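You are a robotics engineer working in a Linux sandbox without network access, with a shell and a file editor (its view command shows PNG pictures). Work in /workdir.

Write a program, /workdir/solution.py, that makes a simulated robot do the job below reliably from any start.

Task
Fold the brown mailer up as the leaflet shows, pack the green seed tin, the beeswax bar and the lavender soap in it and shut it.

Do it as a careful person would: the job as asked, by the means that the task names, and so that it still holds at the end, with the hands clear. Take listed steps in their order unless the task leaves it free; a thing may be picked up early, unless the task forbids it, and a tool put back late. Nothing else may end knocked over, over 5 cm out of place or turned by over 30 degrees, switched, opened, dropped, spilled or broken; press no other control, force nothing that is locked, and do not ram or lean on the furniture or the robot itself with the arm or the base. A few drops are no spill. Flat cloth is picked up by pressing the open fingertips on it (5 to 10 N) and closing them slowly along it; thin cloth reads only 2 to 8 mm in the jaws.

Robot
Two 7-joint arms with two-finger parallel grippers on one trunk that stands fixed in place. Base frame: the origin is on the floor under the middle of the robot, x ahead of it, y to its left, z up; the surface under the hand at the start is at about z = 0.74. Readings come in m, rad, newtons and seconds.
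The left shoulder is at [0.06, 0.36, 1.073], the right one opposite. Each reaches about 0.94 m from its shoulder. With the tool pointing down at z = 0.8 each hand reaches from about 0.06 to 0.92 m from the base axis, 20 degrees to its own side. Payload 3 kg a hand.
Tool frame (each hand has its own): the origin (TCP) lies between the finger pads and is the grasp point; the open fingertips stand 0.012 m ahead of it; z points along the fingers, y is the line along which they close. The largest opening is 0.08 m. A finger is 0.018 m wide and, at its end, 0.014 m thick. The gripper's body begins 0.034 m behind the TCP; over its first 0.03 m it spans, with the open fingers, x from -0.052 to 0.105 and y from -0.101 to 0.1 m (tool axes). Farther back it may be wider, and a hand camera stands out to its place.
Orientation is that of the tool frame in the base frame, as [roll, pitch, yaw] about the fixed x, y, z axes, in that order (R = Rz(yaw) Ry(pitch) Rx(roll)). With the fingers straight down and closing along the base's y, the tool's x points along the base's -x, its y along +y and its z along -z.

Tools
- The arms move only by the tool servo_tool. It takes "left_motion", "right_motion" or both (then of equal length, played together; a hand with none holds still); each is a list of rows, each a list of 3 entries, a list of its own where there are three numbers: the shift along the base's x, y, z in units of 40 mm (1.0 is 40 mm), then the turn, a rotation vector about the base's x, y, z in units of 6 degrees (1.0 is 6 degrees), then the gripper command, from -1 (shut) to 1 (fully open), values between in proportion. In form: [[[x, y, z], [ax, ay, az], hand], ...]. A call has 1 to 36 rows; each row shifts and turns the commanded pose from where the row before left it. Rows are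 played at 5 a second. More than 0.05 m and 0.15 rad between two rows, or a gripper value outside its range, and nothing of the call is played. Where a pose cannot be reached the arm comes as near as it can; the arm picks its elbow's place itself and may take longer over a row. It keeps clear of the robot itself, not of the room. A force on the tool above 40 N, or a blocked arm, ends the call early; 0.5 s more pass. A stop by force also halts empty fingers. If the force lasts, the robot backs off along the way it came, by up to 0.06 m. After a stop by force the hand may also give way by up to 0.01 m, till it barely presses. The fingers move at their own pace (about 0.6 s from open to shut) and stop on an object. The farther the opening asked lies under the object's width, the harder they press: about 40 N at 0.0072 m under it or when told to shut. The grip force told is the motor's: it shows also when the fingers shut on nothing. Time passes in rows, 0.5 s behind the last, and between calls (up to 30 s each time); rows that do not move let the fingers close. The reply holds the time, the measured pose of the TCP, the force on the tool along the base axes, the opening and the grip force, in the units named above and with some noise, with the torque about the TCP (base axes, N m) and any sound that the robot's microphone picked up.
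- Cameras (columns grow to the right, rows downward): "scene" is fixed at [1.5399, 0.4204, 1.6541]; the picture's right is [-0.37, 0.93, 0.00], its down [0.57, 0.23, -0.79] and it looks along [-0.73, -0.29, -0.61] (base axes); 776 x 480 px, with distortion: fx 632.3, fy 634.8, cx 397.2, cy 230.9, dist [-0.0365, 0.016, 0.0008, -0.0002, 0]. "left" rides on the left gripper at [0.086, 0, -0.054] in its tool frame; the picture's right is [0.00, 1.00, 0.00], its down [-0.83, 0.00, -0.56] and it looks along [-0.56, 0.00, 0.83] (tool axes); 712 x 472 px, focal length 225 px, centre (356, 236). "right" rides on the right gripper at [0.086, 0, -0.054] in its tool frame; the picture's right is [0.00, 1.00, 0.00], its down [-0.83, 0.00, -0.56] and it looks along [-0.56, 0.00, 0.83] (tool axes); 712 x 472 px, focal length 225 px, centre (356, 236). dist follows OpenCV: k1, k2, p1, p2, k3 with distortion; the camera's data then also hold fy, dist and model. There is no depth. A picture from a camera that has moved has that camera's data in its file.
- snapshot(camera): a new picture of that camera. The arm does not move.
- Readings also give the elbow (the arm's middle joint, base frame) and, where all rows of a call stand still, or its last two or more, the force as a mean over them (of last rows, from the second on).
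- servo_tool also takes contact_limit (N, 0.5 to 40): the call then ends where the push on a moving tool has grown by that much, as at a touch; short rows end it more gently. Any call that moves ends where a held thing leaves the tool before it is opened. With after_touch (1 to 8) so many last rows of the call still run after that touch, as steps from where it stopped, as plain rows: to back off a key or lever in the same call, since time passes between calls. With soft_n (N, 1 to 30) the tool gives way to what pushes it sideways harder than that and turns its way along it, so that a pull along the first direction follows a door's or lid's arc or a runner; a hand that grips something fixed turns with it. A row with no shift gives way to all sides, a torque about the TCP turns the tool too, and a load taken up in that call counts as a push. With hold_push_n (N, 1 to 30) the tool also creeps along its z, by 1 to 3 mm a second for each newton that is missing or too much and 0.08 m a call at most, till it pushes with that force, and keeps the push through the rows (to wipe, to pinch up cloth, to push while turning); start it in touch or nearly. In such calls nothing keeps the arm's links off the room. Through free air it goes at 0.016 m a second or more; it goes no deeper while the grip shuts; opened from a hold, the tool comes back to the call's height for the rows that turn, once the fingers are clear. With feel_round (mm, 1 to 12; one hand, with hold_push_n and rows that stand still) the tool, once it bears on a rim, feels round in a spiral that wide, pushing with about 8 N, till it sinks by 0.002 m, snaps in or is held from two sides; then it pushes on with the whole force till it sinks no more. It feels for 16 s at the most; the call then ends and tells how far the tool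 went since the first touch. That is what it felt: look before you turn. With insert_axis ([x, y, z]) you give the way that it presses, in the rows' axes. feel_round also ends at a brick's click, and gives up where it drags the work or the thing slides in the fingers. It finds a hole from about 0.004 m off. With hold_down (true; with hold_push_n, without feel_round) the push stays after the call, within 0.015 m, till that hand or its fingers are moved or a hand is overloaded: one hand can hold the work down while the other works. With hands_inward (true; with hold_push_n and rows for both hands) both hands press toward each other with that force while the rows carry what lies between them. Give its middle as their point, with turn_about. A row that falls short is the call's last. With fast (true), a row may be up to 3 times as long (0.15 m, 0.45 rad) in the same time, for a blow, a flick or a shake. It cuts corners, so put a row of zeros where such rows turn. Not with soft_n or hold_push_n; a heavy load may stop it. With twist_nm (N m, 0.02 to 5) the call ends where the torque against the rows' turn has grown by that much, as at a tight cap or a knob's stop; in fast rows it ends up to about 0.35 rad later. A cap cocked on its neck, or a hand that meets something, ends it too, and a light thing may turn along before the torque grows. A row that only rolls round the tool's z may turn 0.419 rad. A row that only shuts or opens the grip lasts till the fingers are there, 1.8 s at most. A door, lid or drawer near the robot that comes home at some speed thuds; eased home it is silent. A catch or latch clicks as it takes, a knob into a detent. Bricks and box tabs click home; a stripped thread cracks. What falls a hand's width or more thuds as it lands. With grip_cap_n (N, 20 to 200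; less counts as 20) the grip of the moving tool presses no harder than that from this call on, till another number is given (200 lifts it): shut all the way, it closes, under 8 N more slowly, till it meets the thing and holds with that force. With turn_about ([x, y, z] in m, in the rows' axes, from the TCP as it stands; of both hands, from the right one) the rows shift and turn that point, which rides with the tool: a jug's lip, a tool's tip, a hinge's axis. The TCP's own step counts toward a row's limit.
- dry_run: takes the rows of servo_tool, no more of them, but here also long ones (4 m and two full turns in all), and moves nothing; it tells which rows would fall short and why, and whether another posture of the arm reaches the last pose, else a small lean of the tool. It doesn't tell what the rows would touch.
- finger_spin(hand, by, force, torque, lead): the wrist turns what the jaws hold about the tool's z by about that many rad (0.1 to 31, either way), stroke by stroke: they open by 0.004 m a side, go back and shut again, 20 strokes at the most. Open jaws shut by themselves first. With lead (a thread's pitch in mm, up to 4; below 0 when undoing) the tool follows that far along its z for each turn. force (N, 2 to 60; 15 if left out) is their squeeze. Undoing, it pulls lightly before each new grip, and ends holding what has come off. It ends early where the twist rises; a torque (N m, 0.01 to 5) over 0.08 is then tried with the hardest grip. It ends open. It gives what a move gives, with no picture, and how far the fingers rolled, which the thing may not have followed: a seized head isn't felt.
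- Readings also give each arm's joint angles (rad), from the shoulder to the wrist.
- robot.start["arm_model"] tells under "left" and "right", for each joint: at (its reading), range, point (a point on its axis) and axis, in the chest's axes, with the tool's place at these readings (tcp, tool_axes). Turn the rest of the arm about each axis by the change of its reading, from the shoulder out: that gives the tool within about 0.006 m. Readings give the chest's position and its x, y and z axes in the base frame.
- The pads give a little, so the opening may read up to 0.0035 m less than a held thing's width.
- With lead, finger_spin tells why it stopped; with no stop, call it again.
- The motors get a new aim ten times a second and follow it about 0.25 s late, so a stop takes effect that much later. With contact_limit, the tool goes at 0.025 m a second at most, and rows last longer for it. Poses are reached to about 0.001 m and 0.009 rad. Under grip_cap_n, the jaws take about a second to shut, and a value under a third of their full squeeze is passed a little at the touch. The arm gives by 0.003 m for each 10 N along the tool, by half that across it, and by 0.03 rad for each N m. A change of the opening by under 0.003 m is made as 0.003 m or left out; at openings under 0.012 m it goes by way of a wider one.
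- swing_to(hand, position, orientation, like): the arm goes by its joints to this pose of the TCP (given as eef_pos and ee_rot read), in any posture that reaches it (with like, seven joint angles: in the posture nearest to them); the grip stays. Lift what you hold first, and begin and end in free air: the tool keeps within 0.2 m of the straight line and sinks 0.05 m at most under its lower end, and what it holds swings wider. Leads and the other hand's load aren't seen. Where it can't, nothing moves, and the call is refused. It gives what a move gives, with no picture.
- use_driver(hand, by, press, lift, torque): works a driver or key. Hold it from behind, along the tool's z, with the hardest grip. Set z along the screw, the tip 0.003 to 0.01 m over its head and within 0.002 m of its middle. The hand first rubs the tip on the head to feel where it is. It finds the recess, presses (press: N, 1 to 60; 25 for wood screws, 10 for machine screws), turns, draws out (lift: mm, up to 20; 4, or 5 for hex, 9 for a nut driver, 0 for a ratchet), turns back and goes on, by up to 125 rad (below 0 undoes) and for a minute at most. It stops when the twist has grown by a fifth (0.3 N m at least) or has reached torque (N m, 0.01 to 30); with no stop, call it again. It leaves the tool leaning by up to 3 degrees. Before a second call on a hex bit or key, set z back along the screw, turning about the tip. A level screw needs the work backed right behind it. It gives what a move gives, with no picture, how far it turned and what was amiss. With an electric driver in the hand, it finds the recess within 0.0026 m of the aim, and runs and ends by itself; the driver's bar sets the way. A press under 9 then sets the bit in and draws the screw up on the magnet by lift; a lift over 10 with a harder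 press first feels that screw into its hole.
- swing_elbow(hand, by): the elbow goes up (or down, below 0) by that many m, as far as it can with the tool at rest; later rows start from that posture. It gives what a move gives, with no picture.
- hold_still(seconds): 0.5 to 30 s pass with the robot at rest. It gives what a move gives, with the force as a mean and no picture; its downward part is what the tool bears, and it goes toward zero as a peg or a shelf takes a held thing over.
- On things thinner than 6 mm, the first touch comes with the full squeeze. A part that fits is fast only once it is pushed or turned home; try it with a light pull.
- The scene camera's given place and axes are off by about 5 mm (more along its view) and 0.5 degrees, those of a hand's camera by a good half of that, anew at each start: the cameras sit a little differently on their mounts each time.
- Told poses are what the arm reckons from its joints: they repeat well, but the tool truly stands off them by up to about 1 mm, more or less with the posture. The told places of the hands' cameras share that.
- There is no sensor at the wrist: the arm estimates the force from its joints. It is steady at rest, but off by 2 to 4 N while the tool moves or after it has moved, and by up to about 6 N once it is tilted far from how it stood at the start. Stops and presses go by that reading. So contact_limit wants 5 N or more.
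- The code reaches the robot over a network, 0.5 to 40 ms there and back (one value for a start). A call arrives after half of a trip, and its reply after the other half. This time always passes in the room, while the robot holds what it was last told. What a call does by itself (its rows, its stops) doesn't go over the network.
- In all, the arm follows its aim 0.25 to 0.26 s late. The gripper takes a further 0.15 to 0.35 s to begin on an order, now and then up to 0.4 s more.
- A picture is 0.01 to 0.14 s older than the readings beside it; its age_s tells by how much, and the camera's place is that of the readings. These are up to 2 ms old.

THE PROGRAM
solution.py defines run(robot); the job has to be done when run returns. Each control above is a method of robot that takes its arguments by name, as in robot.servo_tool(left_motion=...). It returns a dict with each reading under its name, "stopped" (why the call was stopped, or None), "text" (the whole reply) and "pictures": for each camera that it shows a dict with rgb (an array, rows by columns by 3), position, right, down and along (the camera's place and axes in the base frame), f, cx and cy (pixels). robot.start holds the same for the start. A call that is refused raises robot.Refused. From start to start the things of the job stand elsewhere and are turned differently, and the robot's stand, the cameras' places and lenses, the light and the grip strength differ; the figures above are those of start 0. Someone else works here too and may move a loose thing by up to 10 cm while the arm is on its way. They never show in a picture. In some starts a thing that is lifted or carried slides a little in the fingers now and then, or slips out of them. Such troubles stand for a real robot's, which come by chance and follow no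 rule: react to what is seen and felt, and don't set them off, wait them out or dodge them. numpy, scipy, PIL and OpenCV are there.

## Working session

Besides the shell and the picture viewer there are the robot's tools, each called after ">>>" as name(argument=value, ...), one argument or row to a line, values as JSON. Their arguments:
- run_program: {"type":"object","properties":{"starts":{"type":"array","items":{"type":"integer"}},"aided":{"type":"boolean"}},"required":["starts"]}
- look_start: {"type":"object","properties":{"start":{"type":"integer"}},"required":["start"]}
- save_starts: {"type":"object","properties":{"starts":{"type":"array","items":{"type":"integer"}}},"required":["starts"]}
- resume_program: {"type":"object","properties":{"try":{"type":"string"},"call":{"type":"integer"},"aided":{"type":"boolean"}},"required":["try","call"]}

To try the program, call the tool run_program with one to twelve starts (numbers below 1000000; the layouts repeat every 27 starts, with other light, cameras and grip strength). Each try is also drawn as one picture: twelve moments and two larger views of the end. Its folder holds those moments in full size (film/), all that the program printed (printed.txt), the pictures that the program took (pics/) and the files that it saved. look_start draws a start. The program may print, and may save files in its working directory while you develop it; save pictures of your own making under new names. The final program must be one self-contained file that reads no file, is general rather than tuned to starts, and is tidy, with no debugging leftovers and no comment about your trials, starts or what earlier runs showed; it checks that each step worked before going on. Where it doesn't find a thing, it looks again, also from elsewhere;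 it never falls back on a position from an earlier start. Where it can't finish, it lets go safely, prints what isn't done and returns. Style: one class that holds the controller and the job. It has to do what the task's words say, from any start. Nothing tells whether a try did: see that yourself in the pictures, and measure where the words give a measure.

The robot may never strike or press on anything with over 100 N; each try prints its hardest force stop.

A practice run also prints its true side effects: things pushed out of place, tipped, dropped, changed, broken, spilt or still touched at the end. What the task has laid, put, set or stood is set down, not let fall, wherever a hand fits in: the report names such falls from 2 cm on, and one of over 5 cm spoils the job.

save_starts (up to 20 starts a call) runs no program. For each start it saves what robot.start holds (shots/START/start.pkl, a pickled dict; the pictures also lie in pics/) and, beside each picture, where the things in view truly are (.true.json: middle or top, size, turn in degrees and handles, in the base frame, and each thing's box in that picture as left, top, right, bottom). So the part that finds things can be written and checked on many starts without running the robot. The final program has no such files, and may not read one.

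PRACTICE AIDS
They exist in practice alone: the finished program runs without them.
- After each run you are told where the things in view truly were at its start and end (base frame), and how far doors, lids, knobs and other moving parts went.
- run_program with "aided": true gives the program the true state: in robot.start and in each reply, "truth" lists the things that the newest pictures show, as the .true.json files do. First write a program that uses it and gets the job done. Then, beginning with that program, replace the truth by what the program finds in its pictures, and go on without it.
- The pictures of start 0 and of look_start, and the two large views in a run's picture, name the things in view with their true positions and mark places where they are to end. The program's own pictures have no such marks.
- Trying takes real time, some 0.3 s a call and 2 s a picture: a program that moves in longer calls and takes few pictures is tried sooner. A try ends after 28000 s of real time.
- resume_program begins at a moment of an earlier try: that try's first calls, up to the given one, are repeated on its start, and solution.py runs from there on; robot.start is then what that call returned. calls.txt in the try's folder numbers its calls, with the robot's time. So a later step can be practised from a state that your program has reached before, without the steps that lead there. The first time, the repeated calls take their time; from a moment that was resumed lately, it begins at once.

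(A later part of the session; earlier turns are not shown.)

```bash
cd /workdir && cat src/a_head.py src/b_core.py
```

```text
"""Fold a roll-end mailer from its flat blank, pack three goods in it and shut it.

Lengths are in mm and angles in degrees. World points use the base's x and y, with z counted from the
table. Mailer points lie about the middle of its floor: x along the creases of the front and back
walls, y toward the lid. A pose is the place of the fingertips, the tool's axes and, if given, the
opening of the jaws.
"""
import contextlib
import itertools
import re
from functools import partial

import cv2
import numpy as np
from scipy.linalg import block_diag
from scipy.optimize import least_squares
from scipy.spatial.transform import Rotation

HANDS = ("left", "right")
OTHER = {"left": "right", "right": "left"}
SIDE = {"left": 1, "right": -1}
TABLE = 740.0
TIP = 12.6
UP = np.array([0.0, 0.0, 1.0])

# The arms: modified Denavit-Hartenberg rows, the sense of each reading, and where they stand.
LINKS = ((0, 0, 0), (0, 0, -90), (0, 316, 90), (82.5, 0, 90), (-82.5, 384, -90), (0, 0, 90), (88, 0, 90))
SENSE = {"left": np.array([-1, 1, -1, -1, -1, -1, -1]), "right": np.array([1, 1, 1, -1, 1, -1, 1])}
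SHOULDER = {"left": np.array([60, 360, 1073 - TABLE]), "right": np.array([60, -360, 1073 - TABLE])}
WRIST = 207 + TIP
STIFFNESS = 2.6  # newtons for each mm by which a hand is held off its aim
ARM = 17  # of an arm's spheres, so many cover its links and the rest its hand

# The leaflet's width, depth and height, and the height reckoned for anything else in the way.
LEAFLET = (420, 153, 265)
CLUTTER = 130

# The goods' length, width and height; which chroma differs from the table's, by how much, and from what height up.
GOODS = {
    "green seed tin": ((61, 43, 17), 0, -0.24, 10),
    "lavender soap": ((62, 40, 18), 1, -0.27, 0),
    "beeswax bar": ((66, 34, 17), 1, 0.27, 0),
}
ROUNDING = 3  # the radius of their edges

# In the order of packing: the side of the mailer, and the x at which each is let go and comes to rest.
PLACES = {"green seed tin": (1, 30, 46), "beeswax bar": (-1, -33, -50.5), "lavender soap": (0, -4.5, -4.5)}

# The point about which the flat blank needs least room to turn.
PIVOT = np.array([0.0, 37.0, 3.0])

# Outlines that have to stay clear: of the finished box, with the side flaps out, and with all flaps out.
BOX = [(x, y, z) for x in (-96, 0, 96) for y, z in ((-55, 0), (55, 0), (125, 200))]
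FLAPS = BOX + [(x, y, 0) for x in (-217, -150, 150, 217) for y in (-50, 0, 50)]
BLANK = FLAPS + [(x, y, 0) for x in (-135, -70, 0, 70, 135) for y in (-109, 120, 190, 260)]

# The orthophoto of the table: its cell size and the world place of every cell.
CELL = 4.0
GRID = np.stack(np.meshgrid(np.arange(100, 1150, CELL), np.arange(-650, 850, CELL), indexing="ij"), -1)
PLANE = np.dstack([GRID, np.zeros(GRID.shape[:2])])


def sin(degrees):
    return np.sin(np.radians(degrees))


def cos(degrees):
    return np.cos(np.radians(degrees))


def wrap(degrees):
    return (degrees + 180) % 360 - 180


def bearing(vector):
    return np.degrees(np.arctan2(vector[1], vector[0]))


def turn(x=0.0, y=0.0, z=0.0):
    """The matrix of a rotation vector."""
    return cv2.Rodrigues(np.radians([x, y, z], dtype=float))[0]


def turn_between(start, end):
    """The rotation vector that takes one set of axes to another."""
    return Rotation.from_matrix(end @ start.T).as_rotvec(degrees=True)


def down(camera, lean_y=0.0, lean_x=0.0):
    """Tool axes with the fingers down, the camera toward a bearing and the wrist leaning to +y and +x."""
    c, s = cos(camera), sin(camera)
    return turn(y=lean_x) @ turn(x=-lean_y) @ np.array([[c, s, 0], [s, -c, 0], [0, 0, -1.0]])


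def raised(pose, height):
    return (pose[0] + height * UP, *pose[1:])


def sides_of(outline):
    """The sides of a convex outline: start, way along, way out and length."""
    corners = np.c_[outline, np.zeros(len(outline))]
    for start, end in zip(corners, np.roll(corners, -1, 0)):
        length = np.linalg.norm(end - start)
        out = np.cross(end - start, UP) / length
        yield start, (end - start) / length, out * np.sign(out @ (start - corners.mean(0))), length


def rim_of(outline):
    """Points along both faces of a panel's rim, points a millimetre farther along, and points just beside the rim."""
    rim = []
    for (start, along, out, length), face in itertools.product(sides_of(outline), (0, 3)):
        count = int(length / 18) + 1
        for point in start + np.outer(np.arange(count) + 0.5, along) * length / count:
            rim.append((point + face * UP, point + face * UP + along, point + np.clip(face, 0.1, 2.9) * UP + 0.8 * out))
    return np.swapaxes(rim, 0, 1)


def cut_panels():
    """The blank's panels, parents first: name -> (parent, point on the crease, way out of it, outline)."""
    def across(half):
        return half + [(-x, y) for x, y in half[::-1]]

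    def along(half):
        return half + [(x, -y) for x, y in half[::-1]]

    panels = {
        "floor": (None, None, None, across([(93.3, -51.5), (93.3, 51.5)])),
        "front": ("floor", (0, -51.5), (0, -1), across([(90, -51.5), (90, -108.7)])),
        "back": ("floor", (0, 51.5), (0, 1), across([(90, 51.5), (90, 109.5)])),
        "lid": ("back", (0, 109.5), (0, 1), across([(82, 109.5), (82, 209.1)])),
        "tuck": ("lid", (0, 209.1), (0, 1), across([(81, 209.1), (81, 235), (74, 252), (58, 260.5)])),
    }
    ear = [(90, 54.2), (133, 54.2), (137, 58.2), (137, 90.8), (112, 104.9), (90, 106.5)]
    wing = [(82, 112.5), (90, 114), (98, 117), (106, 123), (114, 131), (123, 143), (130.5, 155), (130.5, 187), (82, 202)]
    for side in (1, -1):
        for name, parent, outline in (
                ("front ear", "front", [(x, -y) for x, y in ear]),
                ("back ear", "back", ear),
                ("outer", "floor", along([(93.3, 52.7), (151.3, 52.7)])),
                ("top", ("outer", side), along([(151.3, 48.5), (158.2, 48.5)])),
                ("inner", ("top", side), along([(158.2, 48.5), (214.6, 45.6)])),
                ("wing", "lid", wing)):
            outline = [(side * x, y) for x, y in outline]
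            panels[name, side] = (parent, (outline[0][0], 0), (side, 0), outline)
    return panels


PANELS = cut_panels()
CREASES = list(PANELS)[1:]
RIMS = {name: rim_of(panel[3]) for name, panel in PANELS.items()}
BOUNDS = {name: np.array([(*out[:2], out @ start) for start, _, out, _ in sides_of(panel[3])]) for name, panel in PANELS.items()}


class MailerJob:
    def __init__(self, robot):
        self.robot = robot
        self.reply = robot.start
        self.limits = np.array(robot.start["arm_model"]["left"]["range"]).T
        self.aim = {hand: self.pose(hand) for hand in HANDS}
        self.gap = {hand: self.opening(hand) for hand in HANDS}
        self.mounts = {camera: np.zeros(6) for camera in ("scene",) + HANDS}
        self.wood = {camera: np.zeros(3) for camera in self.mounts}
        self.state = np.zeros(3 + len(CREASES))
        self.goods = {}
        self.stowed = set()
        self.locked = set()
        self.balked = set()
        self.clicks = 0
        self.held = self.pressing = self.latest = self.work_place = self.certainty = None
        self.leaflet = self.support = self.bare = self.siding = None
        self.clutter = np.full(GRID.shape[:2], np.inf)

    # ------------------------------------------------------------------ readings

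    def heed(self, reply):
        """Count the clicks that the robot has heard, and keep the readings of a reply that has any."""
        self.clicks += bool(re.search("heard:.*click", reply["text"]))
        if "left_eef_pos" in reply:
            self.reply = reply
        return reply

    def pose(self, hand):
        axes = Rotation.from_euler("xyz", self.reply[hand + "_ee_rot"]).as_matrix()
        return np.array(self.reply[hand + "_eef_pos"]) * 1000 - TABLE * UP + TIP * axes[:, 2], axes

    def joints(self, hand):
        return np.array(self.reply[hand + "_joint angles"])

    def opening(self, hand):
        return self.reply[hand + "_finger_gap"] * 1000

    @property
    def centre(self):
        return np.array([*self.state[:2], 0.0])

    @property
    def yaw(self):
        return self.state[2]

    def angle(self, crease):
        return self.state[3 + CREASES.index(crease)]

    def expect(self, angles):
        for crease, angle in angles.items():
            self.state[3 + CREASES.index(crease)] = angle

    def world(self, pose):
        """A pose given about the mailer, in the world."""
        spin = turn(z=self.yaw)
        return (self.centre + spin @ pose[0], spin @ pose[1], *pose[2:])

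    def local(self, point):
        return (point - self.centre) @ turn(z=self.yaw)

    def footprint(self, *place):
        """The cells that the flat blank covers, as it lies or at another place and turn."""
        return self.stencil([panel[3] for panel in PANELS.values()], *place or (self.centre, self.yaw))

    def folded(self):
        """For each panel, the turn and shift that take it from the flat blank to its place in the world."""
        places = {"floor": (turn(z=self.yaw), self.centre)}
        for crease, angle in zip(CREASES, self.state[3:]):
            parent, point, way, _ = PANELS[crease]
            spin, shift = places[parent]
            fold, point = turn(way[1] * angle, -way[0] * angle), np.array([*point, 1.5])
            places[crease] = spin @ fold, shift + spin @ (point - fold @ point)
        return places

    def rims(self):
        return np.hstack([RIMS[name] @ spin.T + shift for name, (spin, shift) in self.folded().items()])

    def card_points(self):
        """World points along the rims of all panels."""
        return np.vstack([RIMS[name][0, RIMS[name][0, :, 2] > 0] @ spin.T + shift for name, (spin, shift) in self.folded().items()])

    # ------------------------------------------------------------------ the arms' shape

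    @staticmethod
    def chain(hand, joints):
        """The frames of the seven links and of the fingertips."""
        frame = np.eye(4)
        frame[:3, 3] = SHOULDER[hand]
        frames = []
        for (a, d, twist), angle in zip(LINKS, SENSE[hand] * joints + (0, 0, 0, 0, 0, np.pi, 0)):
            c, s, ct, st = np.cos(angle), np.sin(angle), 1 - abs(twist) / 90, twist / 90
            frame = frame @ [[c, -s, 0, a], [s * ct, c * ct, -st, -st * d], [s * st, c * st, ct, ct * d], [0, 0, 0, 1]]
            frames.append(frame)
        return np.array(frames + [frame @ [[-1, 0, 0, 0], [0, -1, 0, 0], [0, 0, 1, WRIST], [0, 0, 0, 1]]])

    @staticmethod
    def hand_spheres(gap=0.0):
        """Spheres (x, y, z, radius) about the fingertips that cover fingers, gripper, camera and wrist."""
        body = [(0, y, z, 22) for y in np.linspace(-80, 80, 7) for z in (-68, -100)]
        fingers = [(0, side * (gap / 2 + radius * 0.85), z, radius)
                   for side in (-1, 1) for z, radius in ((-8, 8), (-21, 10), (-36, 13))]
        camera = [(95, 0, -80, 21), (60, 0, -98, 12), (-42, -8, -62, 11), (-42, 8, -62, 11), (-42, 0, -82, 13)]
        return np.array(body + fingers + camera + [(0, 0, z, 45) for z in (-150, -190, -230, -265)])

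    def hand_at(self, tip, axes, gap=0.0):
        balls = self.hand_spheres(gap)
        return np.c_[tip + balls[:, :3] @ axes.T, balls[:, 3]]

    def spheres(self, hand, joints, gap=0.0):
        """World spheres that cover a whole arm; the left arm is the right one's mirror image."""
        side = 1 if hand == "right" else -1
        frames = self.chain(hand, joints)
        links = {
            2: [(0, 0, z, 62) for z in (-220, -165, -110, -50)],
            3: [(0, 0, z, 62) for z in (-60, 0, 60)],
            4: [(0, 0, z, 60) for z in (-310, -260, -210)] + [(0, side * 78, z, 35) for z in (-200, -150, -100, -50)]
               + [(0, side * 75, 0, 52)],
            5: [(0, 0, 0, 52), (45, 20, 0, 52)],
            7: self.hand_spheres(gap),
        }
        return np.vstack([np.c_[np.array(balls)[:, :3] @ frames[link, :3, :3].T + frames[link, :3, 3], np.array(balls)[:, 3]]
                          for link, balls in links.items()])

    def solve(self, hand, pose, joints, rounds=40):
        """Joints that reach a pose by least steps, as the robot's own controller takes them, and the miss."""
        for _ in range(rounds):
            frames = self.chain(hand, joints)
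            tip = frames[7, :3, 3]
            error = np.r_[pose[0] - tip, 3.5 * turn_between(frames[7, :3, :3], pose[1])]
            miss = np.linalg.norm(error)
            if miss < 0.5:
                break
            axes = frames[:7, :3, 2] * SENSE[hand][:, None]
            rates = np.c_[np.cross(axes, tip - frames[:7, :3, 3]), 200 * axes].T
            step = rates.T @ np.linalg.solve(rates @ rates.T + 100 * np.eye(6), error * min(1, 80 / miss))
            joints = np.clip(joints + step, *self.limits)
        return joints, miss

    @staticmethod
    def spare_reach(hand, tips, axes):
        """How much farther from the shoulder the wrist could be with the fingertips at these places."""
        wrist = tips - WRIST * axes[:, 2] - SHOULDER[hand]
        along = wrist @ axes[:, 2]
        across = np.linalg.norm(wrist - along[..., None] * axes[:, 2], axis=-1)
        return 719 - np.hypot(along, across - 88)

    def room(self, points, but=()):
        """How far world points are from the leaflet, the clutter and the loose goods."""
        room = np.maximum(self.at(self.clutter, points), points[..., 2] - CLUTTER)
        if self.leaflet:
            width, depth, height = LEAFLET
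            x, y, z = np.moveaxis((points - self.leaflet[0]) @ turn(z=self.leaflet[1]), -1, 0)
            face = (z * depth - y * height) / np.hypot(depth, height)
            room = np.minimum(room, np.max([np.abs(x) - width / 2, face, z - height, y - depth - 50], 0))
        for name, (centre, yaw) in self.goods.items():
            if name not in (*but, self.held):
                beyond = np.abs((points - centre) @ turn(z=yaw)) - np.multiply(GOODS[name][0], (0.5, 0.5, 1))
                room = np.minimum(room, np.linalg.norm(beyond.clip(0), axis=-1))
        return room

    def hand_room(self, tips, axes, gap=0.0, but=()):
        """The room round a hand with its fingertips at each of these places."""
        balls = self.hand_spheres(gap)
        return (self.room(np.asarray(tips)[..., None, :] + balls[:, :3] @ axes.T, but) - balls[:, 3]).min(-1)

    @staticmethod
    def apart(these, those):
        """For each of these spheres, its distance from the nearest of those."""
        return (np.linalg.norm(these[:, None, :3] - those[:, :3], axis=2) - those[:, 3]).min(1) - these[:, 3]

    def fixtures(self, hand):
        """Spheres over both shoulders' columns, the other shoulder and the mailer."""
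        columns = [(*SHOULDER[side][:2], z, 70) for side in HANDS for z in (20, 100, 180)] + [(*SHOULDER[OTHER[hand]], 90)]
        card = self.card_points()
        return np.vstack([columns, np.c_[card, np.full(len(card), 4)]])

    def surroundings(self, hand):
        other = OTHER[hand]
        return np.vstack([self.spheres(other, self.joints(other), self.gap[other]), self.fixtures(hand)])

    def clearance(self, balls, around):
        """How far an arm, beyond its shoulder, is from anything else, and its forearm from folding onto it."""
        others = np.minimum(self.apart(balls, around), np.minimum(self.room(balls[:, :3]), balls[:, 2]) - balls[:, 3])
        return min(others[2:].min(), 2 * (self.apart(balls[10:15], balls[:3]).min() - 48))

    @staticmethod
    def narrow(room):
        return max(0, 50 - room) ** 2 / 10

    def follow(self, hand, joints, way, around):
        """What it costs to servo through poses from these joints, and the arm's spheres at each of them."""
        path, misses = [], []
        for pose in way:
            joints, miss = self.solve(hand, pose, joints, 15)
            path.append(joints)
            misses.append(miss)
        path, shapes = np.array(path), np.array([self.spheres(hand, joints, self.gap[hand]) for joints in path])
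        cramped = max(0, 28 - 100 * np.abs(path[:, None] - self.limits).min())
        inward, stretch = max(0, -path[:, 2].min()), max(0, 1.05 - path[:, 3].min())
        room = min(self.clearance(balls[:ARM], around) for balls in shapes)
        return 30 * max(misses) + cramped ** 2 / 8 + 80 * inward ** 2 + 500 * stretch ** 2 + self.narrow(room), shapes

    def postures(self, hand, way, around):
        """Postures in which to begin a way, the plainest first: cost, joints and the spheres along the way."""
        heading = np.radians(bearing(way[0][0] - SHOULDER[hand])) * SENSE[hand][0]
        middle = self.limits[:, 6].mean()
        for wrist, swivel in itertools.product((0, 2, -2), (0, 0.7, -0.7, 1.4)):
            seed = np.array([heading - 0.8 * swivel, 0.3 + 0.4 * abs(swivel), swivel, 1.9, wrist, 0.9, 0])
            seed[6] = np.radians(bearing(way[0][1][:, 0] @ self.chain(hand, seed)[7, :3, :3])) * SENSE[hand][6]
            seed[6] = np.clip((seed[6] - middle + np.pi) % (2 * np.pi) - np.pi + middle, *self.limits[:, 6])
            joints, _ = self.solve(hand, way[0], seed)
            cost, shapes = self.follow(hand, joints, way, around)
            cost += 8 * abs(swivel) + 3 * abs(wrist) + np.abs(joints - self.joints(hand)).max()
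            yield cost, joints, shapes

    def effort(self, hand, way):
        """The cost of a way in its best posture, with the other arm out of the way."""
        return min(option[0] for option in self.postures(hand, way, self.fixtures(hand)))

    def posture(self, hand, way, partner=()):
        """The cost and the joints of the best posture for a way that leaves room for the other hand's coming one."""
        other = OTHER[hand]
        partners = list(self.postures(other, partner, self.fixtures(other))) if partner else []
        options = []
        for cost, joints, mine in self.postures(hand, way, self.fixtures(hand) if partner else self.surroundings(hand)):
            cost += min([more + self.narrow(min(self.apart(np.vstack(these[:, :ARM]), np.vstack(those)).min()
                                                for these, those in ((mine, theirs), (theirs, mine))))
                         for more, _, theirs in partners], default=0)
            options.append((cost, joints))
            if cost < 8:
                break
        return min(options, key=lambda option: option[0])

    # ------------------------------------------------------------------ moving

    def move(self, left=(), right=(), step=30.0, sweep=7.0, retries=2, **options):
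        """Servo through world poses, both hands in time. Returns why the robot stopped early, if it did."""
        ways = {hand: way for hand, way in zip(HANDS, (left, right)) if len(way)}
        rows, heading = {hand: [] for hand in ways}, []
        for index in range(max(map(len, ways.values()))):
            legs = {}
            for hand, way in ways.items():
                (was, were), (tip, axes, *gap) = self.aim[hand], way[min(index, len(way) - 1)]
                legs[hand] = tip - was - TIP * (axes - were)[:, 2], turn_between(were, axes)
                self.aim[hand], self.gap[hand] = (np.array(tip, float), axes), gap[0] if gap else self.gap[hand]
            size = max(max(np.linalg.norm(shift) / step, np.linalg.norm(spin) / sweep) for shift, spin in legs.values())
            count = int(size + 0.999) or 1
            heading += [index] * count
            for hand, (shift, spin) in legs.items():
                jaws = min(self.gap[hand] / 40 - 1, 1)
                rows[hand] += [[(shift / count / 40).tolist(), (spin / count / 6).tolist(), jaws]] * count
        for first in range(0, len(heading), 36):
            self.heed(self.robot.servo_tool(**{hand + "_motion": rows[hand][first:first + 36] for hand in rows}, **options))
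            stop, aims = self.reply["stopped"], dict(self.aim)
            if not stop and "out of reach" in self.reply["text"]:
                self.aim.update({hand: self.pose(hand) for hand in ways})
                if max(np.linalg.norm(self.aim[hand][0] - aims[hand][0]) for hand in ways) > 6:
                    raise ValueError("a pose is out of reach")
                break
            if not stop:
                continue
            touched = "as much as was asked" in stop or "left the tool" in stop
            self.aim.update({hand: self.pose(hand) for hand in (ways if touched else HANDS)})
            if touched:
                return stop
            # A jolt on a hand that only keeps the card in place is no reason to give the move up.
            anchors = [hand for hand in HANDS if hand == self.pressing or hand not in ways and aims[hand][0][2] < 60]
            snagged = re.search(r"row (\d+) \((\w+) hand\)", stop)
            if not snagged or snagged[2] not in anchors or not retries:
                raise RuntimeError(stop)
            if snagged[2] not in ways:
                self.go(snagged[2], aims[snagged[2]], step=4, retries=0)
            index = heading[min(first + int(snagged[1]), len(heading)) - 1]
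            return self.move(left[index:] or left[-1:], right[index:] or right[-1:], step, sweep, retries - 1, **options)
        for hand in ways:
            if np.linalg.norm(self.pose(hand)[0] - self.aim[hand][0]) > 16:
                raise RuntimeError(f"the {hand} hand is held back")
        return None

    def go(self, hand, *way, **options):
        return self.move(**{hand: way}, **options)

    def work(self, hand, *way, **options):
        """Servo through poses given about the mailer."""
        return self.go(hand, *map(self.world, way), **options)

    def shift(self, hand, by=(0, 0, 0), back=0.0, **options):
        """Move a hand by a world vector and back along its fingers."""
        tip, axes = self.aim[hand]
        return self.go(hand, (tip + by - back * axes[:, 2], axes), **options)

    def rise(self, hand, height):
        """Go straight up, or as far up as the arm can."""
            return self.shift(hand, height * UP, step=18)

    def grip(self, hand, gap, force=200):
        self.go(hand, (*self.aim[hand], gap), grip_cap_n=force)

    def wait(self, seconds):
        if self.heed(self.robot.hold_still(seconds=seconds))["stopped"]:
            raise RuntimeError(self.reply["stopped"])

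    def press(self, hand, force, axes=None):
        """Press the fingertips straight down on flat card, by aiming so far under it that the arm gives."""
        tip, were = self.aim[hand]
        self.pressing = hand
        for _ in range(2):
            level = min(self.pose(hand)[0][2], 5.5)
            self.go(hand, (np.array([*tip[:2], level - force / STIFFNESS]), were if axes is None else axes), step=4, sweep=3)
        if self.pose(hand)[0][2] > 10:
            raise RuntimeError(f"the {hand} hand is not pressing on flat card")

    def lift_off(self, height):
        """Raise the hand that presses on the card."""
        tip, axes = self.aim[self.pressing]
        self.go(self.pressing, (np.array([*tip[:2], 10]), axes), (np.array([*tip[:2], 10 + height]), axes), step=12)
        self.pressing = None

    def let_go(self, hand, gap=30, back=50):
        """Open and draw back; shutting the jaws there tells whether the card has clung to a finger."""
        tip, axes = self.aim[hand]
        for _ in range(4):
            self.grip(hand, gap)
            self.go(hand, *[(tip - distance * axes[:, 2], axes) for distance in (4, 10, 18, 28, back)], step=16)
            self.grip(hand, 0, 20)
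            if self.opening(hand) < 1.2:
                return
            self.go(hand, (tip, axes), step=8, contact_limit=8)
        raise RuntimeError(f"the card clings to the {hand} hand")

    def routes(self, hand, way, partner=()):
        """Free swings to the first of these world poses, in the posture that suits them all: both ends, and the joints."""
        around = self.surroundings(hand)
        goal = self.posture(hand, way, partner)[1]

        def room_at(joints):
            return self.clearance(self.spheres(hand, joints, self.gap[hand]), around)

        def climb(pose, joints, height):
            path, strain, rise = [joints], 0, max(0, height - pose[0][2])
            for _ in range(int(rise / 20)):
                joints, miss = self.solve(hand, raised(pose, 20), joints)
                if miss > 1:
                    break
                strain = max(strain, np.abs(joints - path[-1]).max() - 0.14)
                pose = raised(pose, 20)
                path.append(joints)
            return pose[:2], path[-1], path[:0:-2], strain

        least, others = min(0, room_at(self.joints(hand))), []
        for heights in ((0, 0), (150, 0), (150, 150), (260, 0), (0, 260), (260, 260), (350, 350), (450, 450)):
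            ends, (start, end), climbs, strains = zip(*map(climb, (self.aim[hand], way[0]), (self.joints(hand), goal), heights))
            swing = np.linspace(start, end, 14)[1:-1]
            room = min(map(room_at, itertools.chain(swing, *climbs)))
            tips, line = np.array([self.chain(hand, joints)[7, :3, 3] for joints in swing]), np.linspace(ends[0][0], ends[1][0], 20)
            if tips[:, 2].min() < line[:, 2].min() - 35 or np.linalg.norm(tips[:, None] - line, axis=2).min(1).max() > 180:
                room = min(room, line[:, 2].min() - 50 - LEAFLET[2])  # the robot will find a way of its own
            if room >= 25 and not any(strains):
                yield ends, end
            elif room >= least:
                others.append((100 * sum(strains) - min(room, 25), ends, end))
        yield from (route[1:] for route in sorted(others, key=lambda route: route[0]))

    def travel(self, hand, *way, partner=(), yielding=False):
        """Swing to the first of these world poses. Where no way is free, the arm unfolds, or the other one yields if it is idle."""
        for (start, (tip, axes)), joints in self.routes(hand, way, partner):
            self.latest = hand
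            try:
                if np.linalg.norm(start[0] - self.aim[hand][0]) > 1:
                    self.go(hand, start, step=40)
                position = ((tip - TIP * axes[:, 2] + TABLE * UP) / 1000).tolist()
                orientation = Rotation.from_matrix(axes).as_euler("xyz").tolist()
                self.heed(self.robot.swing_to(hand=hand, position=position, orientation=orientation, like=joints.tolist()))
            except (ValueError, self.robot.Refused):
                continue
            if self.reply["stopped"]:
                raise RuntimeError(self.reply["stopped"])
            self.aim[hand] = self.pose(hand)
            if np.linalg.norm(tip - way[0][0]) > 1 or way[0][2:] not in ((), (self.gap[hand],)):
                self.go(hand, way[0], step=40)
            return
        other, outward = OTHER[hand], (self.aim[hand][0] - SHOULDER[hand]) * (1, 1, 0)
        if np.linalg.norm(outward) < 320:
            self.shift(hand, outward * (360 / np.linalg.norm(outward) - 1))
        elif yielding or self.aim[other][0][2] < 200:
            raise RuntimeError(f"no free way for the {hand} hand")
        else:
            self.travel(other, (np.array([420, 480 * SIDE[other], 400]), down(110 * SIDE[other])), yielding=True)
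            yielding = True
        self.travel(hand, *way, partner=partner, yielding=yielding)

    def come(self, hand, *way, partner=()):
        """Travel to the first of these poses about the mailer."""
        self.travel(hand, *map(self.world, way), partner=[self.world(pose) for pose in partner])

    def make_way(self, hand, *places):
        """Take the other hand well out of the way of this one's work, which may lead to these places."""
        other = OTHER[hand]
        self.park(other, least=max([350, *(SIDE[other] * place[1] + 230 for place in places)]))

    def park(self, *hands, least=-np.inf):
        """Take hands up and aside, with their cameras on the mailer."""
        for hand in sorted(hands, key=lambda hand: (self.aim[hand][0][2] > 300, -self.aim[hand][0][2])):
            side = SIDE[hand]
            y = side * max(side * self.centre[1] + 200, least)
            tip, axes = np.array([np.clip(self.centre[0] - 60, 440, 520), y, 315]), down(110 * side, 18 * side)
            if np.linalg.norm(tip - self.aim[hand][0]) > 40 or np.linalg.norm(turn_between(self.aim[hand][1], axes)) > 10:
                self.travel(hand, (tip, axes))
```

```bash
cd /workdir && sed -n 1,330p src/f_fold.py
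```

```text
    # ------------------------------------------------------------------ poses about the mailer

    @staticmethod
    def finger_extent(axes, normal):
        """How far the shut fingertips reach from their middle along a direction."""
        return 9.6 * abs(normal @ axes[:, 0]) + 12 * abs(normal @ axes[:, 1])

    @staticmethod
    def on_wall(side, angle, radius, lean, x=0.0, camera=None, extent=8.0):
        """Fingertips against the outside of the front (-1) or back (1) wall, at a radius from its crease."""
        y = 51.5 + radius * cos(angle) + 1.5 * sin(angle) + extent * cos(lean)
        z = 1.5 + radius * sin(angle) - 1.5 * cos(angle) - extent * sin(lean)
        return np.array([x, side * y, z]), down(90 * side if camera is None else camera, lean * side), 0

    def on_ear(self, side, wall, wall_angle, angle, radius, height, axes):
        """Fingertips against the outside of an ear of the front (-1) or back (1) wall."""
        up = np.array([0, wall * cos(wall_angle), sin(wall_angle)])
        inward = np.array([0, -wall * sin(wall_angle), cos(wall_angle)])
        out = np.array([side, 0, 0])
        normal = out * sin(angle) - inward * cos(angle)
        touch = (side * 90, wall * 51.5, 1.5) + up * height + radius * (out * cos(angle) + inward * sin(angle))
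        return touch + normal * (1.5 + self.finger_extent(axes, normal)), axes, 0

    @staticmethod
    def tilted(side, tilt, pose):
        """A pose carried along as one side of the mailer is raised about the opposite edge of its floor."""
        spin, edge = turn(y=-side * tilt), np.array([-side * 93, 0, 0])
        return (edge + spin @ (pose[0] - edge), spin @ pose[1], *pose[2:])

    def on_flap(self, side, outer, bend, radius, lean, deeper=0.0, tilt=0.0, y=0.0, gap=0.0, out=0.0):
        """The back of a finger against a side flap's inner wall, which is bent against its outer wall."""
        x, z = (93.3, 1.5) + sum(length * np.array([cos(angle), sin(angle)]) for length, angle in (
            (58, outer), (6.9, outer + bend / 2), (radius, outer + bend), (1.5, outer + bend - 90)))
        axes = down(-90, 0, side * lean)
        touch = self.tilted(side, tilt, (np.array([side * x, y, z]), axes))[0]
        behind = (12 + gap / 2) * np.array([side * cos(lean), 0, -sin(lean)])
        return touch + behind + deeper * axes[:, 2] + (side * out, 0, 0), axes, gap

    @staticmethod
    def astride(side, x, z, gap, lean=0.0):
        """The jaws astride a side wall, with the outer finger's pad at x and z."""
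        return np.array([side * (x - gap / 2 * cos(lean)), 0, z + gap / 2 * sin(lean)]), down(-90, 0, side * lean)

    @staticmethod
    def on_lid(angle, height):
        """A point up the lid, which stands at an angle, and the ways up it and out of its inside."""
        up = np.array([0, -sin(angle - 1.5), cos(angle - 1.5)])
        return (0, 53, 59.5) + height * up, up, np.array([0, -up[2], up[1]])

    def on_wing(self, side, angle, height, radius, lid, swivel, out=0.0):
        """A corner of the fingertips against the outside of a wing."""
        point, _, forward = self.on_lid(lid, height)
        outward = np.array([side, 0, 0])
        normal = outward * sin(angle) - forward * cos(angle)
        axes = turn(z=side * swivel) @ down(90 - 90 * side, 0, 42 * side)
        corner = axes @ (np.tanh(4 * normal @ axes) * (9.6, 12, 0))
        touch = point + outward * (82 + out) + radius * (outward * cos(angle) + forward * sin(angle))
        return touch + corner + normal * (1.5 + self.finger_extent(axes, normal) - normal @ corner), axes, 0

    def on_tuck(self, lid, angle, radius, lean, off=0.0, deeper=0.0):
        """An edge of the fingertips on the outside of the tuck flap."""
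        _, along, inward = self.on_lid(lid + angle, 0)
        axes = down(-90, -lean)
        touch = self.on_lid(lid, 99.6)[0] + radius * along - (1.5 + off) * inward + (0, deeper, 0)
        return touch + axes @ (-9 * np.tanh(8 * inward @ axes[:, 0]), 0, 0.6), axes, 0

    def round_tuck(self, lid, angle):
        """The jaws on both faces of the tuck flap, from its left corner."""
        along = self.on_lid(lid + angle, 0)[1]
        return self.on_lid(lid, 99.6)[0] + 26 * along + (-58, 0, 0), turn(x=lid + angle - 1.5) @ down(0, 0, -55)

    def round_front(self, x, camera, lean, height=38.0):
        """The jaws on both faces of the front wall, from above. They lean along it, since card clings to pads set square on it."""
        angle = np.clip(self.angle("front"), 78, 92)
        tip = np.array([x, -51.5 - (height + 5) / np.tan(np.radians(angle)), height])
        return tip, turn(x=90 - angle) @ down(camera, 0, lean)

    # ------------------------------------------------------------------ holding and moving the mailer

    def take_hold(self, hand, pose, *then, partner=()):
        """Close the jaws on card at the pose that a function gives, after a close look."""
        def back(distance):
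            tip, axes = pose()
            return tip - distance * axes[:, 2], axes, 36

        self.come(hand, raised(back(35), 35), pose(), *then, partner=partner)
        self.look()
        self.work(hand, back(35))
        if self.work(hand, pose(), step=8, contact_limit=7):
            raise RuntimeError("the fingers came down on the card")
        self.grip(hand, 0)
        if not 1.2 < self.opening(hand) < 14:
            raise RuntimeError("the jaws missed the card")

    def front_hold(self, hand):
        side = SIDE[hand]
        return self.round_front(-56 * side, 90 + 90 * side, -30 * side)

    @staticmethod
    def side_hold(hand):
        return np.array([-90.0 * SIDE[hand], -22, 42]), down(-90, -38)

    def settle(self, poses, outline, yaw):
        """Move the mailer to where these poses can be taken, unless they can be here."""
        upright = self.angle("front") > 66
        yaw = yaw if upright and abs(wrap(self.yaw - yaw - 5)) > 18 else self.yaw
        near = self.centre if yaw == self.yaw else np.array([max(self.work_place[0][0], 560 - yaw / 1.7), self.centre[1], 0])
        stations = self.stations(poses, outline, yaw, near, stay=35 * (yaw == self.yaw), swivels=(0, -10, 10) if upright else (0,))
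        place, yaw = self.first_free(stations)
        if np.linalg.norm(place - self.centre) < 13 and yaw == self.yaw:
            return
        if upright:
            self.carry(place, yaw)
        else:
            self.drag(place)
        self.review()

    def drag(self, place):
        """Slide the mailer along under a fingertip on its floor."""
        way = [(np.array([0, -8, 6]) + t * self.local(place), down(-90)) for t in np.linspace(0, 1, 4)]
        hand = min(HANDS, key=lambda hand: self.effort(hand, [self.world(pose) for pose in way]))
        self.make_way(hand, place)
        self.pin(hand, *way[0][0][:2], way[0][1], 9, *way)
        self.shift(hand, 1.08 * (place - self.centre), step=6)
        self.state[:2] = place[:2]
        self.lift_off(100)

    def carry(self, place, yaw):
        """Move and turn the mailer by its front wall, just clear of the table."""
        by = wrap(yaw - self.yaw)
        options = []
        for hand, camera in itertools.product(HANDS, (0, 180)):
            hold = partial(self.round_front, 4 * cos(camera), camera, -18 * cos(camera), 35)
            tip, axes = hold()
            way = [((place - self.centre) * t @ turn(z=self.yaw) + turn(z=by * t) @ tip + 7 * UP, turn(z=by * t) @ axes)
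                   for t in np.linspace(0, 1, 7)]
            cost = self.effort(hand, [self.world(pose) for pose in way])
            room = min(self.hand_room(*self.world(pose)) for pose in way)
            options.append((cost + 8 * max(0, 15 - room), hand, hold, way))
        _, hand, hold, way = min(options, key=lambda option: option[0])
        self.make_way(hand, place)
        self.take_hold(hand, hold, *way)
        tip, axes = self.aim[hand]
        by, start = wrap(yaw - self.yaw), self.centre
        way = [(start + (place - start) * t + turn(z=by * t) @ (tip - start), turn(z=by * t) @ axes) for t in np.linspace(0, 1, 7)]
        try:
            stop = self.go(hand, *[raised(pose, 7) for pose in way], step=14, sweep=4)
        finally:
            by = turn_between(axes, self.pose(hand)[1])[2]
            self.state[:3] = *(self.pose(hand)[0] + turn(z=by) @ (start - tip))[:2], self.yaw + by
        if stop:
            raise RuntimeError(stop)
        self.go(hand, way[-1], step=2, contact_limit=8)
        self.let_go(hand)

    # ------------------------------------------------------------------ laying the blank out

    def plan_work(self):
        """Choose where the blank is to lie, and map how far each cell of the table is out of the work's way."""
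        circle = [(233 * cos(angle), 37 + 233 * sin(angle), 0) for angle in range(0, 360, 15)]
        poses = {"right": [(PIVOT, down(-90, -8)), self.on_wall(-1, 1, 68, 3, 30), self.on_wall(-1, 1, 66, 0, 30, 0),
                           self.on_wall(-1, 55, 45, 22, 30), self.on_wall(-1, 135, 45, 24, 30)],
                 "left": [(np.array([-25, 12, 6]), down(90, 22)), self.on_wall(1, 8, 215, 42)]}
        self.work_place = place, yaw = self.stations(poses, circle, 0, np.array([560, self.centre[1], 0]), GOODS)[0][1:]
        _, aside, turned = self.stations(self.crease_poses(), BLANK, yaw, place, GOODS, stay=35)[0]
        pivot = place + turn(z=yaw) @ PIVOT
        drag = pivot - self.world((PIVOT, np.eye(3)))[0]
        free = np.any([self.footprint(self.centre + t * drag, self.yaw) | self.footprint(place + 1.1 * t * (aside - place), turned)
                       for t in np.linspace(0, 1, 5)], 0)
        free |= self.stencil([self.oblong(110, 420, 210)], place, yaw)
        free |= (np.linalg.norm(GRID - pivot[:2], axis=2) < 233) | self.stencil([self.oblong(220, 470, 20)], place, 0)
        behind = (GRID[..., 0] > place[0]) & (np.abs(GRID[..., 1] - place[1]) < 200)
        self.siding = self.distance_to(free | behind)

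    def lay_out(self):
        """Pin the blank with one fingertip, drag it to its place and push it round the pin with the other hand."""
        place, yaw = self.work_place
        goal = place + turn(z=yaw) @ PIVOT
        for _ in range(24):
            pivot = self.centre + turn(z=self.yaw) @ PIVOT
            drag, by = goal - pivot, wrap(yaw - self.yaw)
            there = np.linalg.norm(drag) < 16
            if there and abs(by) < 5:
                break
            hand = "right" if there or self.spare_reach("right", pivot, down(-90, -8)) > 12 else "left"
            axes = down(90 * SIDE[hand], 8 * SIDE[hand])
            if hand != self.pressing or np.linalg.norm(self.aim[hand][0] - pivot) > 32:
                if self.pressing:
                    self.lift_off(40)
                if self.aim[hand][0][2] > 60 or np.linalg.norm(self.aim[hand][0] - pivot) > 120:
                    self.park(OTHER[hand], least=350 if hand == "left" else -np.inf)
                    pushes = [(goal + 200 * turn(z=angle)[:, 0], down(90)) for angle in (130, 80, 30) if hand == "right"]
                    self.travel(hand, (pivot + 70 * UP, axes, 0), (pivot, axes), (goal, axes), partner=pushes)
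                    self.look()
                pivot = self.centre + turn(z=self.yaw) @ PIVOT
                self.go(hand, (pivot + 30 * UP, axes), (pivot + 6 * UP, axes), step=15)
                self.press(hand, 9)
                self.look()
            elif there:
                self.push_round(1.1 * by)
            else:
                self.go(hand, (self.aim[hand][0] + drag * (1.15, 1.15, 0), axes), step=6)
                self.state[:2] += drag[:2]
                self.look()
        if self.pressing:
            self.lift_off(50)
        self.review()
        if self.in_the_way():
            self.clear_table()

    def push_round(self, by):
        """One stroke of the left fingertips on an edge of the blank, round the pin of the right ones."""
        sense = np.sign(by)
        pin = self.pose("right")[0] * (1, 1, 0)
        edges = (((188, -47), (0, -1), 70), ((-188, 47), (0, 1), 70), ((81, 224), (1, 0), 45), ((-137, -76), (-1, 0), 40),
                 ((101, -105.7), (0.07, -1), 20), ((-118, 191), (-0.3, 0.95), 14))
        other = self.spheres("right", self.joints("right"))
        options = []
        for (edge, normal, most), camera in itertools.product(edges, (60, 90, 120)):
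            point, normal = (np.array([sense * x, y, 0]) @ turn(z=-self.yaw) for x, y in (edge, normal))
            arm = self.centre + point - pin
            axes, way = down(camera), []
            for angle in np.linspace(0, np.clip(by, -most, most), int(min(abs(by), most) / 6) + 2):
                spin = turn(z=angle)
                tip = pin + spin @ (arm + normal * self.finger_extent(axes, spin @ normal)) + 0.6 * UP
                spoke, outward = bearing(tip - pin), np.hypot(*(tip - SHOULDER["left"])[:2])
                beside = abs(wrap(spoke - camera)) < 75 and wrap(spoke - bearing(pin - SHOULDER["left"]) - 60) > -8
                balls = np.vstack([self.hand_at(tip + rise * UP, axes) for rise in (0, 70, 140)])
                room = min(self.hand_room(tip, axes), self.apart(balls, other).min() - 12, outward - 315)
                if not beside or min(self.spare_reach("left", tip, axes), room) < 12:
                    break
                way.append((tip, axes, 0))
                reached = angle
            if len(way) > 1:
                cost = self.posture("left", way[::4] + way[-1:])[0] / 3 + 100 * (edge in self.balked)
                options.append((abs(reached) - cost, abs(reached), way, edge, normal))
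        for _, angle, way, edge, normal in sorted(options, key=lambda option: -option[0]):
            start = way[0][0] + 10 * normal, *way[0][1:]
            end = way[-1][0] + 10 * turn(z=sense * angle) @ normal, *way[-1][1:]
            if any(self.routes("left", [raised(start, 50), start, *way[::4]])):
                break
        else:
            raise RuntimeError("no edge of the blank is in reach")
        self.balked.add(edge)
        self.travel("left", raised(start, 50), start, *way[::4])
        away = end[0] + (end[0] - pin) / 8 + 90 * UP, end[1]
        self.go("left", raised(start, 10), raised(start, 4), step=12)
        self.go("left", start, *way, end, step=7)
        self.go("left", raised(end, 20), away, step=12)
        self.balked.clear()
        by = 0.9 * sense * angle
        self.state[:3] = *(pin + turn(z=by) @ (self.centre - pin) - angle / 3.5 * turn(z=by / 2) @ normal)[:2], self.yaw + by
        self.look()

    # ------------------------------------------------------------------ front and back walls

    def pin(self, hand, x, y, axes, force, *then, partner=()):
        """Come over a point of the mailer, look, and press it on the table."""
        low = np.array([x, y, 11.0]), axes, 0
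        self.come(hand, raised(low, 80), low, *then, partner=partner)
        self.look()
        self.work(hand, raised(low, 40), low, step=15)
        self.press(hand, force)

    def rub(self, angle, radius=55):
        return self.on_wall(-1, angle, radius, -1, 30, 0, 12)

    def rub_front_up(self):
        """Feel for the table and for the flat front wall's edge, press on that and rub it up."""
        self.come("right", raised(self.rub(0, 66), 60), self.rub(0), self.rub(40))
        self.look()
        self.work("right", raised(self.rub(0, 66), 8), step=12)
        self.work("right", raised(self.rub(0, 66), -3), step=2.5)
        table = self.pose("right")[0][2]
        self.work("right", *[raised(self.rub(0, radius), table) for radius in (66, 54)], step=2.5)
        give = self.local(self.aim["right"][0] - self.pose("right")[0] + self.centre)[1]
        radius = np.clip(54 + give - 6, 49, 55)
        self.work("right", *[raised(self.rub(angle, radius), table) for angle in (0, 0, 4, 8, 15, 22, 30, 38)], step=2.5)
        self.wait(3)
        self.work("right", self.rub(28, 56), self.rub(18, 70), raised(self.rub(0, 70), 60), step=6)
        self.expect({"front": 15})
        self.look("front")

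    def fold_front(self):
        """Raise the front wall's edge off the table, then get under it and bend it well past upright."""
        def bend(angle, radius=45, lean=24):
            return self.on_wall(-1, angle, radius, lean, 30, extent=10)

        self.pin("left", -25, 12, down(90, 22), 19, partner=[self.rub(0), self.rub(40), bend(35, 48, 20), bend(138)])
        for _ in range(3):
            if self.angle("front") < 11:
                self.rub_front_up()
        start = max(2, self.angle("front") - 20)
        way = [bend(*values) for values in ((2, 53.5, 3), (8, 53.5, 5), (16, 53.5, 8), (25, 52, 14), (35, 48, 20), (55, 45, 22),
                                            (75,), (90,), (105,), (120,), (130,), (138,)) if values[0] >= start]
        outside = bend(start, 70, 3)
        self.come("right", raised(outside, 50), outside, *way[::3])
        self.work("right", raised(outside, 8), outside, step=12)
        self.work("right", *way, step=4.5)
        self.wait(6)
        self.work("right", *map(bend, (120, 100, 80, 60)), bend(60, 90), step=10)
        self.expect({"front": 80})
        self.lift_off(70)
        self.review("front")

    @staticmethod
    def crease_poses():
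        """One hand on the flat back wall, and the other's way as it swings the floor up by the front wall."""
        swing = [(np.array([60, 51.5 - 103 * cos(angle) + 34 * sin(lean), 1.5 + 103 * sin(angle) + 34 * cos(lean)]), down(0, lean))
                 for angle, lean in ((0, -4), (10, -4), (20, -2), (35, 0), (50, 2), (65, 3), (80, 4), (90, 5), (96, 6))]
        return {"left": [(np.array([-65.0, 84, 6]), down(90, 22))], "right": swing}

    def crease_back(self):
        """The lid is too limp to lift the back wall by, so hold that flat and swing the floor up instead."""
        (presser,), swing = self.crease_poses().values()
        way = [(tip + (4, 0, 0), axes @ turn(y=16)) for tip, axes in swing]
        self.settle(self.crease_poses(), BLANK, 0)
        self.pin("left", *presser[0][:2], presser[1], 18, partner=way[2::2])
        self.take_hold("right", partial(self.round_front, 64, 0, -16, 35.5), *way[2::2])
        stop = self.work("right", *way, step=8)
        if not stop:
            self.wait(10)
            stop = self.work("right", *way[6:3:-1], step=8)
        if stop:
            raise RuntimeError(stop)
        self.lift_off(25)
        self.work("left", (np.array([-65, 130, 70]), presser[1]), (np.array([-65, 300, 90]), presser[1]))
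        self.work("right", *way[3:0:-1], step=8)
        self.work("right", way[0], step=3, contact_limit=8)
        self.let_go("right", 40)
```

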